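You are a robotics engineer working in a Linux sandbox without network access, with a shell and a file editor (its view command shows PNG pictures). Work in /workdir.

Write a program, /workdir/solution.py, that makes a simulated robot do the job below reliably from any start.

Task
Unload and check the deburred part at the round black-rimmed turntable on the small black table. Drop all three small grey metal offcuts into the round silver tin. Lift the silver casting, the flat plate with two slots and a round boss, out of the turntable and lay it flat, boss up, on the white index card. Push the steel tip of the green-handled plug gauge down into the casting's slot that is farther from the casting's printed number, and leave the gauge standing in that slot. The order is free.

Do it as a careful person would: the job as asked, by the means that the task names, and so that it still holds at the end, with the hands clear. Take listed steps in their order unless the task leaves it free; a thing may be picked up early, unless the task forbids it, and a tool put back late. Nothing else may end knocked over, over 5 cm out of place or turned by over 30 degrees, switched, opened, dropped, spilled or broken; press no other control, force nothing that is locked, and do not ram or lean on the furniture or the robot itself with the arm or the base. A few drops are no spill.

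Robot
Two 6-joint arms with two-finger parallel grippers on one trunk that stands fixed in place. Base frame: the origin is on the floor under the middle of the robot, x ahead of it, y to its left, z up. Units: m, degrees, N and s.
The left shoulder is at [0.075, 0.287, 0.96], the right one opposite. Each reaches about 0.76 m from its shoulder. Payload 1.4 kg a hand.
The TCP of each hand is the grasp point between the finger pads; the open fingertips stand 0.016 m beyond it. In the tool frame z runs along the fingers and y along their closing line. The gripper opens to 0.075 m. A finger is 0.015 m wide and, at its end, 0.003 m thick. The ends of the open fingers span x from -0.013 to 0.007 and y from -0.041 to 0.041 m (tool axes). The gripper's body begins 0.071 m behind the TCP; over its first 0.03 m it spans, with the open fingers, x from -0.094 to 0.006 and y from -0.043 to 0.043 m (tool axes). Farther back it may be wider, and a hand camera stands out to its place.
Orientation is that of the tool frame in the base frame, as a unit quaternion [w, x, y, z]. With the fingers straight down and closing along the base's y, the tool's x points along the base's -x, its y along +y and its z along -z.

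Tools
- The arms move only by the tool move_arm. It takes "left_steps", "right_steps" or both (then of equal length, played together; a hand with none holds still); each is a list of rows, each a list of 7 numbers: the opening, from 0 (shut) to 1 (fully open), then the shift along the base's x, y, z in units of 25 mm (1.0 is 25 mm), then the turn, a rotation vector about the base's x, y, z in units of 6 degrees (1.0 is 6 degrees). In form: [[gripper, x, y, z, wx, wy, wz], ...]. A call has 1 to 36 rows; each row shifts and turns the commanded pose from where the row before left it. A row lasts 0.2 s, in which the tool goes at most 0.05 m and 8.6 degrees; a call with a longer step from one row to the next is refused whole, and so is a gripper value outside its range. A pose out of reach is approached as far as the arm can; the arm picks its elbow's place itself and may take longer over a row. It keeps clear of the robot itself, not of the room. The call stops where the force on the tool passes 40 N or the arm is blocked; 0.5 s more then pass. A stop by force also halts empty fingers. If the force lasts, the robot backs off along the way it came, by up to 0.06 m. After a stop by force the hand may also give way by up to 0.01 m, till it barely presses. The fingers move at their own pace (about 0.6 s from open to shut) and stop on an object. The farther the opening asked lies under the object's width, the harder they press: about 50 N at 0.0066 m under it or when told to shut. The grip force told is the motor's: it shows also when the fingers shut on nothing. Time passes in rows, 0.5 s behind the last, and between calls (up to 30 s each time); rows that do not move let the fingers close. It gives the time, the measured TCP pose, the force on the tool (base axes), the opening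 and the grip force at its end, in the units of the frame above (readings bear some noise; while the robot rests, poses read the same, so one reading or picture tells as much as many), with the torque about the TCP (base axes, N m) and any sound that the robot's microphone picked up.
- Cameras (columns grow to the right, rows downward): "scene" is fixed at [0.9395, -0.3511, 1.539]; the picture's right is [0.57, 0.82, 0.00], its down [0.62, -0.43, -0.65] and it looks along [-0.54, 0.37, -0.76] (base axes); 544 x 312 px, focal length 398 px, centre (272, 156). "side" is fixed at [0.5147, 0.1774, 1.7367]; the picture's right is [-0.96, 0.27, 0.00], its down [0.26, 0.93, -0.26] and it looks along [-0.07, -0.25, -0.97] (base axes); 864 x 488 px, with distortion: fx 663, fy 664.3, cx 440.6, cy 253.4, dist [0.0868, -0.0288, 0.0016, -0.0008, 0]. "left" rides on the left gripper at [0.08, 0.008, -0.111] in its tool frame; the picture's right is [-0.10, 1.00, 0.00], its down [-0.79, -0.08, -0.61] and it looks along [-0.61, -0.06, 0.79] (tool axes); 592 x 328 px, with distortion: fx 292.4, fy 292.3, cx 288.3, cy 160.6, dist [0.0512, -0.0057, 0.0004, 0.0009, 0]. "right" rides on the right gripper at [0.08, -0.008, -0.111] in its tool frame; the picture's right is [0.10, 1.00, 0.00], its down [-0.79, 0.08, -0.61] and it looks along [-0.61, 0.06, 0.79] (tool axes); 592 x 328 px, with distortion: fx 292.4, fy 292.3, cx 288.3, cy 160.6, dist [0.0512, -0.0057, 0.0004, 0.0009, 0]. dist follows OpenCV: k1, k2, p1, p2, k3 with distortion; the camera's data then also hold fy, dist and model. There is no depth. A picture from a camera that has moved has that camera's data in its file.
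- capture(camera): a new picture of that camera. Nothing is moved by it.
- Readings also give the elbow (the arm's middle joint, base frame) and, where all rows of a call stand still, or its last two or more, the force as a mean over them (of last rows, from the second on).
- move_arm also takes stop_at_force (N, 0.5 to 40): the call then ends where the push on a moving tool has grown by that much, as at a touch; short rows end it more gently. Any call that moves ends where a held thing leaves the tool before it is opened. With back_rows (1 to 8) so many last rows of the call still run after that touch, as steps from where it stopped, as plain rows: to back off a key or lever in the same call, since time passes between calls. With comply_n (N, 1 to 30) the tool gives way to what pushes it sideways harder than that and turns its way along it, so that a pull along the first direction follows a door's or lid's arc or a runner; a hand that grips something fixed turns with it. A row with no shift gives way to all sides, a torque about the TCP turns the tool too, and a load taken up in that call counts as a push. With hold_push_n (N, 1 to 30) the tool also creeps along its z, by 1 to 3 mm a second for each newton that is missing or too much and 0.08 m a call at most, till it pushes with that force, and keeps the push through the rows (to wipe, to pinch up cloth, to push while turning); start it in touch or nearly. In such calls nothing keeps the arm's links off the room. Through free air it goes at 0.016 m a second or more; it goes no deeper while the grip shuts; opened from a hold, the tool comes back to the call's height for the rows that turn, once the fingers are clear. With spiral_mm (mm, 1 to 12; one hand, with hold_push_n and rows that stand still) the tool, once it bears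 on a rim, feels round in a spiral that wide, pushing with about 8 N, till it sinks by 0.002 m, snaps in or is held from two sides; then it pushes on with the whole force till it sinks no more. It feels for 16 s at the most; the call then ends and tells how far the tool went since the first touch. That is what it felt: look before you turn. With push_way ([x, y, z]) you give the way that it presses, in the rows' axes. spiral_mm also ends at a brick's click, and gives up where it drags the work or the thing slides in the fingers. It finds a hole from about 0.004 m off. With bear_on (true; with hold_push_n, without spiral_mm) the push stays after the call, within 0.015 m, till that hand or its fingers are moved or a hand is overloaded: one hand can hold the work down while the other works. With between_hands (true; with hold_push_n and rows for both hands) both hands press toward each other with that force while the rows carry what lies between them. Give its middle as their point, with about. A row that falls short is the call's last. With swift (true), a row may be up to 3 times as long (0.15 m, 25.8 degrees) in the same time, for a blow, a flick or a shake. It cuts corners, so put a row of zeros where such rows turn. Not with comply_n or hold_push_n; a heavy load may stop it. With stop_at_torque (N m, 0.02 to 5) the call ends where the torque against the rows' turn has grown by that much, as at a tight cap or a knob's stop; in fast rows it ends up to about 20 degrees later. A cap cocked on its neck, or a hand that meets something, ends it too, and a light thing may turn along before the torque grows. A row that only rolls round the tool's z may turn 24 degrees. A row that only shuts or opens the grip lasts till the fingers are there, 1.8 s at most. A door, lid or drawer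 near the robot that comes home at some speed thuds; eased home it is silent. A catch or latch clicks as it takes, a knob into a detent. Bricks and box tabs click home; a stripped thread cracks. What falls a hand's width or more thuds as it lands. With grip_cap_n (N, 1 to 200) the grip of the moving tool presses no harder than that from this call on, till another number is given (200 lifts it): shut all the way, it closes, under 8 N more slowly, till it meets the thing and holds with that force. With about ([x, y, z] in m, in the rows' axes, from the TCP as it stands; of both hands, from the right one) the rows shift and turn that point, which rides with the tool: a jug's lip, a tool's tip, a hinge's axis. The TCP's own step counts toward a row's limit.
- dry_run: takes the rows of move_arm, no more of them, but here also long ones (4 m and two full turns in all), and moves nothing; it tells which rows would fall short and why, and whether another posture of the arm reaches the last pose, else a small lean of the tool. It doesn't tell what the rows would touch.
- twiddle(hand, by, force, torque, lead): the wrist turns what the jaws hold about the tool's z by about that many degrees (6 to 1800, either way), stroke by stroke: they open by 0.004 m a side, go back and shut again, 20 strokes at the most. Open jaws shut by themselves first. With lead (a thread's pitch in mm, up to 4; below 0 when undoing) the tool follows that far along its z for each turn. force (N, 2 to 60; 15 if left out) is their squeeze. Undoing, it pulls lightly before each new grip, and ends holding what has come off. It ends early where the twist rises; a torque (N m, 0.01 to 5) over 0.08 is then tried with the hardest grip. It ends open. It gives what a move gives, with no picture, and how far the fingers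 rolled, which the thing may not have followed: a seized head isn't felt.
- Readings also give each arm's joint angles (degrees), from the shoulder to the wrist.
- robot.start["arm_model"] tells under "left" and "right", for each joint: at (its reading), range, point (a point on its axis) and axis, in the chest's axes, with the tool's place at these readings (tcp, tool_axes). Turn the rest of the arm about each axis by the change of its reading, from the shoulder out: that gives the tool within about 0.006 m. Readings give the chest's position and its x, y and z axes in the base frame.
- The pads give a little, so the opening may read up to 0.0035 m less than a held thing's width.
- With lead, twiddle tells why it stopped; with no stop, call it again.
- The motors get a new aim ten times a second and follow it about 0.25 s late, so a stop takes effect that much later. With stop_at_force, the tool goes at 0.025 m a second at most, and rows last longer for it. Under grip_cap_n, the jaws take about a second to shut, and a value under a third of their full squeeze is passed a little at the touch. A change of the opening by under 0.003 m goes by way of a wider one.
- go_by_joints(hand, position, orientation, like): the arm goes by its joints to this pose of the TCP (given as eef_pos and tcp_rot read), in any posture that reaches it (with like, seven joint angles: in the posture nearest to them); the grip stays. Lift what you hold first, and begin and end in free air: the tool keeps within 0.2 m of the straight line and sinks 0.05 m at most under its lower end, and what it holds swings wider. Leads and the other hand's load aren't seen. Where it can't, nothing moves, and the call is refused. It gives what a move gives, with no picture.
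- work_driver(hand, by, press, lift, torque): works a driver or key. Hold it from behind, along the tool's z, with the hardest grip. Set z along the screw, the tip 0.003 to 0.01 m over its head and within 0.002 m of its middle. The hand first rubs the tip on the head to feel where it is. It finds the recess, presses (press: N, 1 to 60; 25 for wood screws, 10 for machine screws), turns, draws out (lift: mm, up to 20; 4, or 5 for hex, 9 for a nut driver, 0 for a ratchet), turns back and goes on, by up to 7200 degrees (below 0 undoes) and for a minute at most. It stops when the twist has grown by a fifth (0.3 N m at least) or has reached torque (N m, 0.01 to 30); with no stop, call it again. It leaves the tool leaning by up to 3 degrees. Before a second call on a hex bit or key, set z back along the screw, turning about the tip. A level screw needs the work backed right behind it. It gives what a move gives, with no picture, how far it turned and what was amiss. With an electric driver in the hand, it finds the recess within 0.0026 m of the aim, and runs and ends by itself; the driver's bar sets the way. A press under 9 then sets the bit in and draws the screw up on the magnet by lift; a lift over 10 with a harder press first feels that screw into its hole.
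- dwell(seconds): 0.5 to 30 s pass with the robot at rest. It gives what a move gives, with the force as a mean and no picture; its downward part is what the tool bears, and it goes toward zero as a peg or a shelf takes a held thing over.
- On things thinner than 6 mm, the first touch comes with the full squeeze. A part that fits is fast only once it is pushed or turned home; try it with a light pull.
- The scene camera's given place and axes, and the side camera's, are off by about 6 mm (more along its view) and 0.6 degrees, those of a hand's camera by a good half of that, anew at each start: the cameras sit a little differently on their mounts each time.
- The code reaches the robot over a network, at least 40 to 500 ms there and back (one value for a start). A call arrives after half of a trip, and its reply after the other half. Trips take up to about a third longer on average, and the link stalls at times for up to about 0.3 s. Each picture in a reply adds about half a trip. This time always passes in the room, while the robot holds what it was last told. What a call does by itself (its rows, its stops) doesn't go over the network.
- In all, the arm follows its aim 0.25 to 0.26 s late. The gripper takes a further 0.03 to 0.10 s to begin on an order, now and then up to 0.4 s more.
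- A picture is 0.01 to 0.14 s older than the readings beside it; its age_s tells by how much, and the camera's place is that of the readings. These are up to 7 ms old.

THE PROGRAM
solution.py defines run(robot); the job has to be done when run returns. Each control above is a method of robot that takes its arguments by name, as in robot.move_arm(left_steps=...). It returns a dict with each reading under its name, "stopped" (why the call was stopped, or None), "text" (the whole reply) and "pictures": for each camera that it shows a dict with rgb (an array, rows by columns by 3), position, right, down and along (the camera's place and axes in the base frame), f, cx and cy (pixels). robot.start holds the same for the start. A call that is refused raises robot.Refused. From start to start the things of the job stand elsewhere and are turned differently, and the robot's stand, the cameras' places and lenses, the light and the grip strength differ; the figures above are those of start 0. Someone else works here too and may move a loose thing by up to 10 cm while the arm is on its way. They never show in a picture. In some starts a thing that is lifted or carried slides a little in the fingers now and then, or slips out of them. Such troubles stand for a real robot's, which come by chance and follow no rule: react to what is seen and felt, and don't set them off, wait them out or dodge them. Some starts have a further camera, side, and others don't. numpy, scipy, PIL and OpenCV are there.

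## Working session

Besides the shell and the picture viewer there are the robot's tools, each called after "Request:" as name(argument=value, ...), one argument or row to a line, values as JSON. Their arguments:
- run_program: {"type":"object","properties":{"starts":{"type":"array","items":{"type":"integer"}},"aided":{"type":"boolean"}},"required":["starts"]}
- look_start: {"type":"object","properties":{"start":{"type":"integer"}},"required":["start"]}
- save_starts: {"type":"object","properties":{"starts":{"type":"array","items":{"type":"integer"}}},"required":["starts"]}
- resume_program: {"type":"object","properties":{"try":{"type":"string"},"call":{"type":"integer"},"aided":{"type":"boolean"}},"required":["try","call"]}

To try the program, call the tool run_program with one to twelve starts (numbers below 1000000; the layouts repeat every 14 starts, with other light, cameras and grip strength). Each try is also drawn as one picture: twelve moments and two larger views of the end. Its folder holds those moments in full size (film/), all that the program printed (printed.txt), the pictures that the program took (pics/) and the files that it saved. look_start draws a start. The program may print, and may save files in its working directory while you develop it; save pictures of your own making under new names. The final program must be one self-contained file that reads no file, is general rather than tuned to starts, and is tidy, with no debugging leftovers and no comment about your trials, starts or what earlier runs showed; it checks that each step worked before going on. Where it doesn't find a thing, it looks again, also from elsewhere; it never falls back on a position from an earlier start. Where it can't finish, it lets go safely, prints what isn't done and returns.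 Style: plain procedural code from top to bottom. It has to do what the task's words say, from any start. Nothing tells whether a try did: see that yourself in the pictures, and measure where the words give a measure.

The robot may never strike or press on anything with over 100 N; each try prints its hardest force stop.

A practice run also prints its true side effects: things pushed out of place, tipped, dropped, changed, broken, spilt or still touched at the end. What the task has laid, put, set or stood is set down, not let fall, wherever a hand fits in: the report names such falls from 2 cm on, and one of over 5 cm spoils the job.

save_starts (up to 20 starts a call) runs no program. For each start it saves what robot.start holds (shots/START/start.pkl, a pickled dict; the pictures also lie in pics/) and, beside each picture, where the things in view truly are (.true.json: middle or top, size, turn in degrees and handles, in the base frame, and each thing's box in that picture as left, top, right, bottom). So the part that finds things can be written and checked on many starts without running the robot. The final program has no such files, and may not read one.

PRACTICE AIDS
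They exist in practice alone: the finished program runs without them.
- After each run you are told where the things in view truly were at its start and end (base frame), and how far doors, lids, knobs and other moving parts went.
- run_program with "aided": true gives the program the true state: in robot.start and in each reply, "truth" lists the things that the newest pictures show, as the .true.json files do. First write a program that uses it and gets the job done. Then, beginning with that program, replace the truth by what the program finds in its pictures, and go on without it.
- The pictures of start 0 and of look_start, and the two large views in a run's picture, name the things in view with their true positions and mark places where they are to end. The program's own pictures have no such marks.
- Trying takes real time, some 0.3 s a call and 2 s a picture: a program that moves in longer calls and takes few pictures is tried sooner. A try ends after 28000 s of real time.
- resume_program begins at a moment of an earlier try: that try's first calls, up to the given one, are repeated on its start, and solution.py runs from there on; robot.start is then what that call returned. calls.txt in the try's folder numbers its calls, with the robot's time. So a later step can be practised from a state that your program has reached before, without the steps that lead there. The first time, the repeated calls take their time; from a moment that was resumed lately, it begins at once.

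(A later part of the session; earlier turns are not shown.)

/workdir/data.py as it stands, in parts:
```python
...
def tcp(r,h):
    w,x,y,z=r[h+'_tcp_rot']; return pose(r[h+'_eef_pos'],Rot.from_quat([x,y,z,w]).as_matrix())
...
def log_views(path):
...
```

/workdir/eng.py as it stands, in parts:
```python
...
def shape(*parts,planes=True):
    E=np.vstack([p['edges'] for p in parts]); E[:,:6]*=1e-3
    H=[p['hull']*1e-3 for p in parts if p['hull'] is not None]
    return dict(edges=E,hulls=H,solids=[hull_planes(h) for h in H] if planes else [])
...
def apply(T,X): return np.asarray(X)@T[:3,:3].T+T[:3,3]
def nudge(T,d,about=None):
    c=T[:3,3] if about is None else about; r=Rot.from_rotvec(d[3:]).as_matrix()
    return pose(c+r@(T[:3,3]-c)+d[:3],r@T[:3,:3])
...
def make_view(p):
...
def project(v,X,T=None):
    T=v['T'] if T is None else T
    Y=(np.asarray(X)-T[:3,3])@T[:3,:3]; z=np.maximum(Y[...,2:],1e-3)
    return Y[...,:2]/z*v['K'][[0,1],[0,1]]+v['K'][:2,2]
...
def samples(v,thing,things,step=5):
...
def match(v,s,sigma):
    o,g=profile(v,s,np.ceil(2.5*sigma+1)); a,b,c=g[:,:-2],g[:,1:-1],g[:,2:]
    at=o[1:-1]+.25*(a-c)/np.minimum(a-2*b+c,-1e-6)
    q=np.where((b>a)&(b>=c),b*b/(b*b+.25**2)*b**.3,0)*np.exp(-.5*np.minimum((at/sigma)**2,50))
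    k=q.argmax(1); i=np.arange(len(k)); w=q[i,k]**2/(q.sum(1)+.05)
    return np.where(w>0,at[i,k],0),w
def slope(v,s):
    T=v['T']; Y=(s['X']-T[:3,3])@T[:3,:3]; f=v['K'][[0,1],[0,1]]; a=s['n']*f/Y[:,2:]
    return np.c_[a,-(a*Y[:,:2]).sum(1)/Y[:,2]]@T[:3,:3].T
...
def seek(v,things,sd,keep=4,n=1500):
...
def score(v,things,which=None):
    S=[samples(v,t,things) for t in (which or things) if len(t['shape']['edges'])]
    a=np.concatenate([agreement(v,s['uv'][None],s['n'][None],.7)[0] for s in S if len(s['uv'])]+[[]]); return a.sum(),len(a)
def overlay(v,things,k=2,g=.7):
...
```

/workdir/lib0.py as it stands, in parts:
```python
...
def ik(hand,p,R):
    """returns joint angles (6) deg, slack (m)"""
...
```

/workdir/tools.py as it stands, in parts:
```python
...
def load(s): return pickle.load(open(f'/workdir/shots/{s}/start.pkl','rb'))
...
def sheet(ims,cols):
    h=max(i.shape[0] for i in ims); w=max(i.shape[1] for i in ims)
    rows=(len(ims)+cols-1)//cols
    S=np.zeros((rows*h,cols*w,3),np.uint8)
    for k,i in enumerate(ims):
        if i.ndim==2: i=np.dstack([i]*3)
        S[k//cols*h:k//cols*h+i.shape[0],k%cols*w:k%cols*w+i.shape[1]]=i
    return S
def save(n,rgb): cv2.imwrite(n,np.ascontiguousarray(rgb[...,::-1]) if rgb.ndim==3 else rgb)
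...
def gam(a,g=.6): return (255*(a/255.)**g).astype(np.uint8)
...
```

Request:
run_program(
  starts=[1],
  aided=true,
)

```text
start 1: the program ran to its end; ended at 127 s after 77 calls; force stops 0; side effects: none; picture: runs/004_start1/film.png
truly, at the start (base frame, m): sprue offcut middle [0.534, -0.11, 0.744], turned 133.0 degrees; offcut tin middle [0.534, 0.053, 0.765], turned -135.0 degrees; sprue offcut middle [0.522, -0.042, 0.744], turned 114.0 degrees; sprue offcut middle [0.558, 0.197, 0.744], turned -105.0 degrees; finished casting middle [0.69, 0.136, 0.819], turned -135.0 degrees; index card middle [0.624, -0.061, 0.741], turned 63.0 degrees; plug gauge middle [0.559, -0.18, 0.747], turned -85.0 degrees; deburred slot top [0.694, 0.168, 0.797], turned -135.0 degrees
truly, at the end (base frame, m): sprue offcut middle [0.534, -0.11, 0.744], turned 133.0 degrees; offcut tin middle [0.534, 0.053, 0.765], turned -135.0 degrees; sprue offcut middle [0.522, -0.042, 0.744], turned 114.0 degrees; sprue offcut middle [0.558, 0.197, 0.744], turned -105.0 degrees; finished casting middle [0.69, 0.136, 0.819], turned -135.0 degrees; index card middle [0.624, -0.061, 0.741], turned 63.0 degrees; plug gauge middle [0.559, -0.18, 0.747], turned -85.0 degrees; deburred slot top [0.694, 0.168, 0.797], turned -135.0 degrees; black turntable middle [0.691, 0.136, 0.763], turned to -0.0 degrees (shut 0.0, open 360.0)
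truly, parts that move: black turntable turns from 0 (shut) to 360 (open) degrees: -0 at the start, -0 to -0 on the way, -0 at the end
61  -0.072  0.83 ] err mm [-3.7  2.3 26.2] rot [-54.  -41.   34.4] F [2.9, 2.0, -0.2] w 0.0753 None []
s1 right t 97.1 cmd [ 0.61  -0.074  0.83 ] err mm [-3.7  2.3 25.2] rot [-54.  -40.8  34.5] F [3.8, 4.1, -3.1] w 0.0753 None []
s1 right t 98.2 cmd [ 0.61  -0.072  0.83 ] err mm [-4.   0.6 24.8] rot [-54.  -40.8  34.5] F [0.3, 0.5, -0.7] w 0.0753 None []
s1 right t 99.3 cmd [ 0.61 -0.07  0.83] err mm [-4.7  0.  24.9] rot [-54.  -40.9  34.6] F [-0.2, 0.4, -1.3] w 0.0753 None []
s2 right t 100.5 cmd [ 0.61  -0.07   0.832] err mm [-4.6 -0.1 23.2] rot [-54.  -40.9  34.6] F [1.0, -0.4, -1.1] w 0.0753 None []
s2 right t 101.6 cmd [ 0.61  -0.07   0.834] err mm [-4.5 -0.2 21.4] rot [-54.  -40.9  34.6] F [0.8, 0.6, -3.1] w 0.0753 None []
s2 right t 102.8 cmd [ 0.61  -0.07   0.836] err mm [-4.4 -0.2 20.6] rot [-54.  -40.9  34.6] F [1.5, 1.1, -3.2] w 0.0753 None []
s2 right t 103.9 cmd [ 0.61  -0.07   0.838] err mm [-4.7  0.4 20.5] rot [-54.  -40.9  34.6] F [1.3, 0.9, -3.1] w 0.0753 None []
s2 right t 105.2 cmd [ 0.61  -0.07   0.836] err mm [-4.5  0.  22.4] rot [-54.  -40.9  34.6] F [1.2, 1.3, -2.4] w 0.0753 None []
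s2 right t 106.4 cmd [ 0.61  -0.07   0.834] err mm [-4.6  0.4 24.2] rot [-54.  -40.9  34.6] F [-1.6, -0.7, -0.2] w 0.0753 None []
s2 right t 107.6 cmd [ 0.61  -0.07   0.832] err mm [-4.5  0.2 26.2] rot [-54.  -40.9  34.6] F [-0.8, -0.8, -0.3] w 0.0753 None []
s2 right t 108.9 cmd [ 0.61 -0.07  0.83] err mm [-4.3  0.  28.3] rot [-54.  -40.9  34.6] F [-2.4, -2.3, 2.0] w 0.0753 None []
s2 right t 110.0 cmd [ 0.61  -0.07   0.828] err mm [-3.6  0.1 31.5] rot [-53.8 -41.2  34.4] F [-2.2, -2.0, 1.4] w 0.0753 None []
s2 right t 111.2 cmd [ 0.61  -0.07   0.826] err mm [-3.9  0.5 31.5] rot [-53.9 -41.1  34.5] F [-2.0, -1.5, 1.9] w 0.0753 None []
s2 right t 112.4 cmd [ 0.61  -0.07   0.828] err mm [-3.8  0.4 29.8] rot [-53.9 -41.1  34.5] F [-2.0, -1.2, 0.9] w 0.0753 None []
s2 right t 113.5 cmd [ 0.61 -0.07  0.83] err mm [-3.7  0.4 28. ] rot [-53.9 -41.1  34.5] F [-1.8, -1.1, 0.0] w 0.0753 None []
 right t 116.9 cmd [ 0.35 -0.3   0.92] err mm [-1.6  2.8 29.1] rot [-33.9 -20.9  65.4] F [1.5, 0.2, -0.4] w 0.0753 None []
g left t 119.8 cmd [0.5  0.15 0.89] err mm [ 0.  -0.1  3.9] rot [-0.1 -0.4  0.2] F [-6.9, 1.9, -0.9] w 0.0752 None []
h left t 122.9 cmd [0.63 0.12 0.88] err mm [-2.1 -1.   1.2] rot [-0.1  0.5  0.2] F [-11.7, 3.0, -0.1] w 0.0752 None []
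i left t 125.6 cmd [0.55 0.   0.88] err mm [-0.7  1.1  4.8] rot [-0.3 -0.3  0.1] F [-6.2, 4.4, -0.7] w 0.0752 None []
```

```bash
cd /workdir; head -22 runs/004_start1/printed.txt | cut -c1-150; python3 -c "
from data import *
L=pickle.load(open('runs/004_start1/log.pkl','rb'))
for l in L:
    for x in l['r']['text'].split('\n'):
        if 'reach' in x or 'short' in x: print(l['tag'],x[:300])
V={v['tag']:v for v in log_views('runs/004_start1')}
ims=[]
for k in ('other0','other1','other90'):
    v=V[k]; T=tcp(v['r'],'right')
    a,b=np.meshgrid(np.arange(-110,110,.5),np.arange(-170,40,.5))
    X=np.stack([a,0*a+{'other0':0,'other1':38}[k],b],-1) if k!='other90' else np.stack([0*a,a,b],-1)
    m=project(v,apply(T,X*1e-3)).astype(np.float32); im=gam(cv2.remap(v['rgb'],m[...,0],m[...,1],cv2.INTER_CUBIC),.55)
    for y in range(-100,110,20): im[::4,(y+110)*2]=(255,255,0); cv2.putText(im,str(y),((y+110)*2+2,12),0,.35,(255,255,0))
    for z in range(-160,40,20): im[(z+170)*2,::4]=(255,255,0); cv2.putText(im,str(z),(0,(z+170)*2-2),0,.35,(255,255,0))
    ims.append(im)
save('v/a.png',sheet(ims,3))
"
```

```text
own1 right t 1.5 cmd [ 0.28 -0.42  0.95] err mm [ 0.3 -1.2 -0.4] rot [-0.2  0.2 -0.1] F [2.6, -1.9, 1.1] w 0.0751 None []
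own0.6 right t 3.6 cmd [ 0.28 -0.42  0.95] err mm [ 0.3 -0.7 -0.6] rot [ 0.   0.1 -0.1] F [0.6, -0.7, 0.2] w 0.0448 None []
own0.25 right t 6.0 cmd [ 0.28 -0.42  0.95] err mm [ 0.1 -0.8 -0.9] rot [ 0.   0.2 -0.1] F [-0.2, -0.5, 0.7] w 0.0187 None []
own0 right t 8.2 cmd [ 0.28 -0.42  0.95] err mm [ 0.1 -0.8 -0.9] rot [ 0.   0.2 -0.1] F [-0.4, -1.2, 0.5] w 0.0 None []
 right t 12.0 cmd [ 0.35 -0.13  0.88] err mm [-0.3 -0.5  0.4] rot [0.5 0.3 0.1] F [-3.4, -3.0, -1.3] w 0.0 None []
other0 left t 16.5 cmd [0.36 0.02 0.9 ] err mm [0.1 0.7 3.8] rot [-0.  -0.3  0.4] F [-0.7, -0.4, 2.4] w 0.0752 None []
 right t 21.1 cmd [ 0.35 -0.13  0.88] err mm [-0.1 -0.4 -3.1] rot [-0.2  0.3 -0.8] F [4.7, 1.6, -0.3] w 0.0452 None []
 right t 25.8 cmd [ 0.35 -0.13  0.88] err mm [-1.9  1.1 -3.1] rot [-0.2  0.6  0.7] F [-3.3, -0.8, -1.5] w 0.0753 None []
 left t 30.9 cmd [0.3  0.2  0.95] err mm [-1.6 -0.1 -0.4] rot [-0.3  0.  -0.8] F [1.3, 0.0, -0.2] w 0.0752 None []
a right t 32.9 cmd [ 0.44 -0.12  0.9 ] err mm [-1.3  2.   4.5] rot [ 0.3 -0.4 -0.2] F [-6.7, -2.4, -0.9] w 0.0753 None []
b right t 37.8 cmd [ 0.53 -0.17  0.81] err mm [-0.4  4.4  3.5] rot [ 0.6 -0.1  0.7] F [-6.6, -2.2, 0.2] w 0.0753 None []
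b2 right t 42.6 cmd [ 0.53 -0.19  0.81] err mm [-3.2  2.3 -7. ] rot [-0.2  1.  -0.1] F [-0.3, 0.6, -0.3] w 0.0753 None []
b3 right t 47.8 cmd [ 0.53 -0.19  0.81] err mm [0.3 2.3 4.4] rot [-0.1 -0.5 -0.1] F [-6.1, -1.6, -0.9] w 0.0753 None []
 right t 52.6 cmd [ 0.5  -0.19  0.86] err mm [0.8 3.  4.7] rot [ 0.4 -0.8  0.3] F [-10.9, -3.2, -0.9] w 0.0753 None []
c right t 54.6 cmd [ 0.5  -0.19  0.82] err mm [ 6.4  3.5 31.5] rot [-15.3 -29.6  70.6] F [1.8, 1.0, 0.6] w 0.0753 None []
c2 right t 60.0 cmd [ 0.5  -0.19  0.86] err mm [-2.5  0.7 24.9] rot [-24.6 -30.   65.3] F [3.3, 1.6, -0.7] w 0.0753 None []
d right t 63.1 cmd [ 0.61 -0.07  0.83] err mm [-4.9 -1.3 32.1] rot [-53.8 -41.3  34.3] F [-2.6, -2.6, 2.0] w 0.0753 None []
dwell [-4.8 -1.1 32.2]
dwell [-4.8 -0.9 32.2]
dwell [-4.7 -0.8 32.2]
s0 right t 72.3 cmd [ 0.612 -0.07   0.83 ] err mm [-4.8  0.5 32. ] rot [-53.7 -41.5  34.2] F [-4.5, -3.6, 2.6] w 0.0753 None []
s0 right t 73.5 cmd [ 0.614 -0.07   0.83 ] err mm [-3.7  1.2 34.3] rot [-53.7 -41.8  33.9] F [-4.4, -2.4, 2.0] w 0.0753 None []
c right hand out of reach, approached as far as the arm can: row 5 (row 5: joint 4 at its end (1 is at the shoulder); short by 0.003 m and 6.0 degrees)
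```

View /workdir/v/a.png

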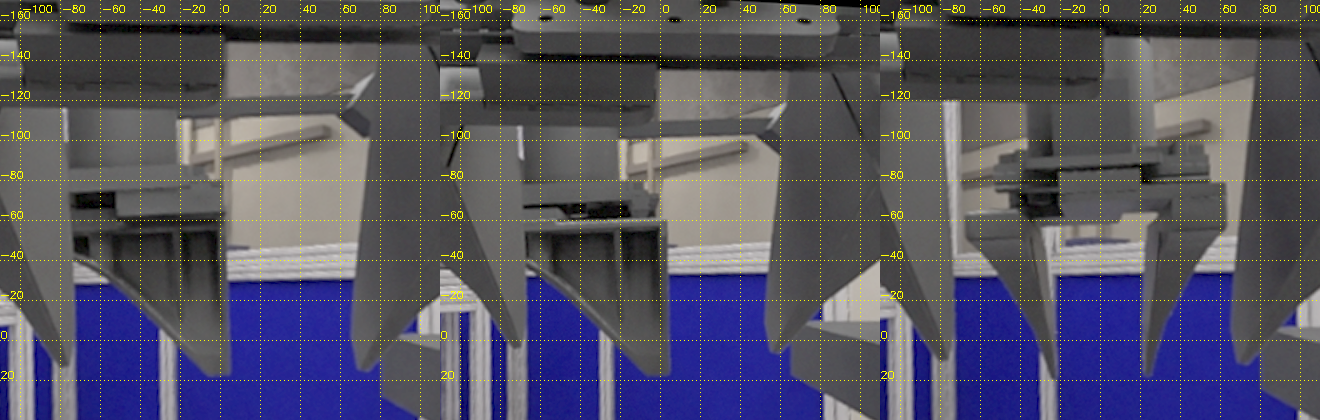

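```bash
cd /workdir
cat > t3.py <<'E'
from data import *; from kin import ik
np.set_printoptions(precision=2,suppress=True,linewidth=200)
for run,n in (('runs/003_start0',99),('runs/004_start1',14)):
    L=[l for l in pickle.load(open(run+'/log.pkl','rb')) if 'cmd' in l][:n]; prev={}
    for l in L:
        h=l['hand']; qc=ik(h,*l['cmd'])[0]; T=tcp(l['r'],h); q=ik(h,T[:3,3],T[:3,:3])[0]
        if h in prev and np.abs(qc-prev[h]).max()>1: print(h[0],(qc-q)*np.sign(qc-prev[h]),''.join('+' if x>0 else '-' for x in qc-prev[h]))
        prev[h]=qc
E
python3 t3.py | head -24
cat > fing.py <<'E'
from data import *
np.set_printoptions(precision=1,suppress=True,linewidth=200)
F=dict(xf=4.5,zt=16.5,t0=3.,t1=7.5,t2=14.,t3=23.,xb=-7.,za=-16.,zb=-38.,h=0.)
def fingers(F,w):
    E=[]
    for s in (1,-1):
        h=w*500+F['h']; x=F['xf']
        P=np.array([(-66,h,F['zb']),(-40,h,F['za']),(F['xb'],h,F['zt']),(x,h,F['zt']),(x,h+F['t0'],F['zt']),(x,h+F['t1'],-4),(x,h+F['t2'],-20),(x,h+F['t3'],-40)])*[1,s,1]
        n=np.tile([1.,0,0],(7,1)); E.append(np.c_[P[:-1],P[1:],n,n,np.ones(7),np.full(7,s*SG)])
    return shape(dict(edges=np.vstack(E),hull=None))
SG=0
V=[]
for s in range(20):
    d=load(s)
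    for h in ('left','right'):
        v=make_view(d['pictures'][h]); v['T']=v['T0']=np.linalg.inv(tcp(d,h))@v['T']; v['pivot']=v['T'][:3,3].copy(); v['sd']=[.003]*3+[.006]*3; v['w']=.075; v['valid'][266:]=0; v['h']=h; V.append(v)
keys=list(F)
for v in V:
    th=[dict(shape=fingers(F,v['w']),T=np.eye(4))]; best=None
    for T in seek(v,th,v['sd']):
        v['T']=T; fit([v],th,[3,2,1.5]); s=score(v,th)
        if best is None or s[0]>best[0]: best=(s[0],v['T'])
    v['T']=best[1]
for sg in (3,3,2,2,2,1.5,1.5,1.5,1,1,1):
    S=fingers(F,.075); dE=np.stack([(fingers({**F,k:F[k]+.01},.075)['edges'][:,:6]-S['edges'][:,:6])/.01 for k in keys],-1); t=dict(shape=S,T=np.eye(4))
    H=np.eye(len(keys))/2**2; b=np.zeros(len(keys)); H[-1,-1]=1e9
    for v in V:
        s=samples(v,t,[t],3); r,w=match(v,s,sg); g=slope(v,s); d=dE[s['j']]; f=s['fr'][:,None,None]; J=np.einsum('ni,nik->nk',g,d[:,:3]*(1-f)+d[:,3:]*f); C=-np.c_[g,np.cross(s['X']-v['pivot'],g)]
        W=1/np.array(v['sd'])**2; Hc=C.T@(C*w[:,None])+np.diag(W); bc=C.T@(w*r)-W*gap(v['T'],v['T0'],v['pivot']); X=J.T@(C*w[:,None])
        H+=J.T@(J*w[:,None])-X@np.linalg.solve(Hc,X.T); b+=J.T@(w*r)-X@np.linalg.solve(Hc,bc); v['_']=(Hc,bc,X)
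    d=.8*np.linalg.solve(H,b)
    for k,x in zip(keys,d): F[k]+=x
    for v in V: Hc,bc,X=v['_']; v['T']=nudge(v['T'],np.linalg.solve(Hc,.8*bc-X.T@d),v['pivot'])
print({k:round(float(x),1) for k,x in F.items()})
G=np.array([gap(v['T'],v['T0'],v['pivot']) for v in V])*[1e3,1e3,1e3,57,57,57]; print(G.mean(0),G.std(0),G[:4]); print(np.array([np.divide(*score(v,[t])) for v in V]))
save('v/a.png',sheet([overlay(v,[t],2)[200:540,200:1000] for v in V[:4]],2))
E
python3 fing.py
```

```text
r [0.41 0.59 0.33 0.29 0.09 0.29] ++--+-
r [ 0.12  0.88 -0.08 -0.    0.06  0.15] -++--+
r [ 0.21 -0.18  0.24  0.53  0.37  0.34] --+---
r [ 0.23  0.81  0.06  0.69  0.19 -0.18] +-+--+
r [ 0.16  0.72  0.33  0.55 -0.05  0.07] +-+-++
r [ 0.13  1.1   1.72  1.27 -0.02  0.19] ++-++-
r [ 0.11  0.14  1.03 -0.61 -0.26  0.26] --++++
r [0.28 0.35 0.15 0.24 0.28 0.41] ++----
r [ 0.31  0.3  -0.    0.35  0.19  0.26] +-++--
r [-0.01  0.87  0.52  0.24  0.44  0.64] --++++
l [ 0.31  1.23  1.12 -0.36  0.39  0.25] -+----
l [ 0.19 -0.22 -0.1   0.32 -0.04  0.11] +-+-++
l [ 0.18  0.12 -0.33  0.07  0.43  0.27] +++---
l [0.1  1.04 0.62 0.1  0.07 0.12] ++-+--
l [ 0.21  0.91  0.84 -0.3   0.19  0.21] --++++
r [ 0.29  0.02 -0.01  0.13  0.    0.4 ] ++---+
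r [ 0.13  0.58  0.05 -0.17  0.    0.68] +-+---
r [ 0.33 -0.58 -0.01 -0.05  0.    0.36] -+-+-+
l [ 0.02 -0.38  0.46  0.21  0.39  0.76] ---+++
r [0.25 0.8  0.3  0.01 0.   0.49] -+-+--
r [ 0.32  0.32 -0.2   0.18  0.52  0.35] -+--++
r [0.35 1.   0.26 0.32 0.1  0.41] --+---
r [0.32 0.67 0.23 0.15 0.16 0.44] -+-+--
r [-0.28  0.78  0.26  0.3   0.16 -0.  ] ++-+++
{'xf': 6.9, 'zt': 20.5, 't0': 2.6, 't1': 6.7, 't2': 12.9, 't3': 21.4, 'xb': -6.8, 'za': -28.7, 'zb': -49.2, 'h': 0.0}
[ 0.  -0.4  6.1 -0.   0.2  0. ] [2.6 2.4 3.4 0.2 0.2 0.2] [[ 0.5 -3.4  9.5  0.2  0.2 -0. ]
 [-2.8  0.2 11.5 -0.2  0.1 -0. ]
 [-0.3  0.7  1.  -0.   0.   0.1]
 [ 1.4 -1.2  2.6 -0.   0.2 -0.1]]
[0.8 0.9 0.8 0.9 0.8 0.9 0.7 0.9 0.8 0.7 0.7 0.9 0.8 0.8 0.8 1.  0.8 0.7 0.8 1.  0.7 0.9 0.8 0.9 0.7 0.8 0.9 0.9 0.8 0.8 0.7 0.9 0.9 0.9 0.8 0.9 0.8 0.7 0.8 1. ]
```

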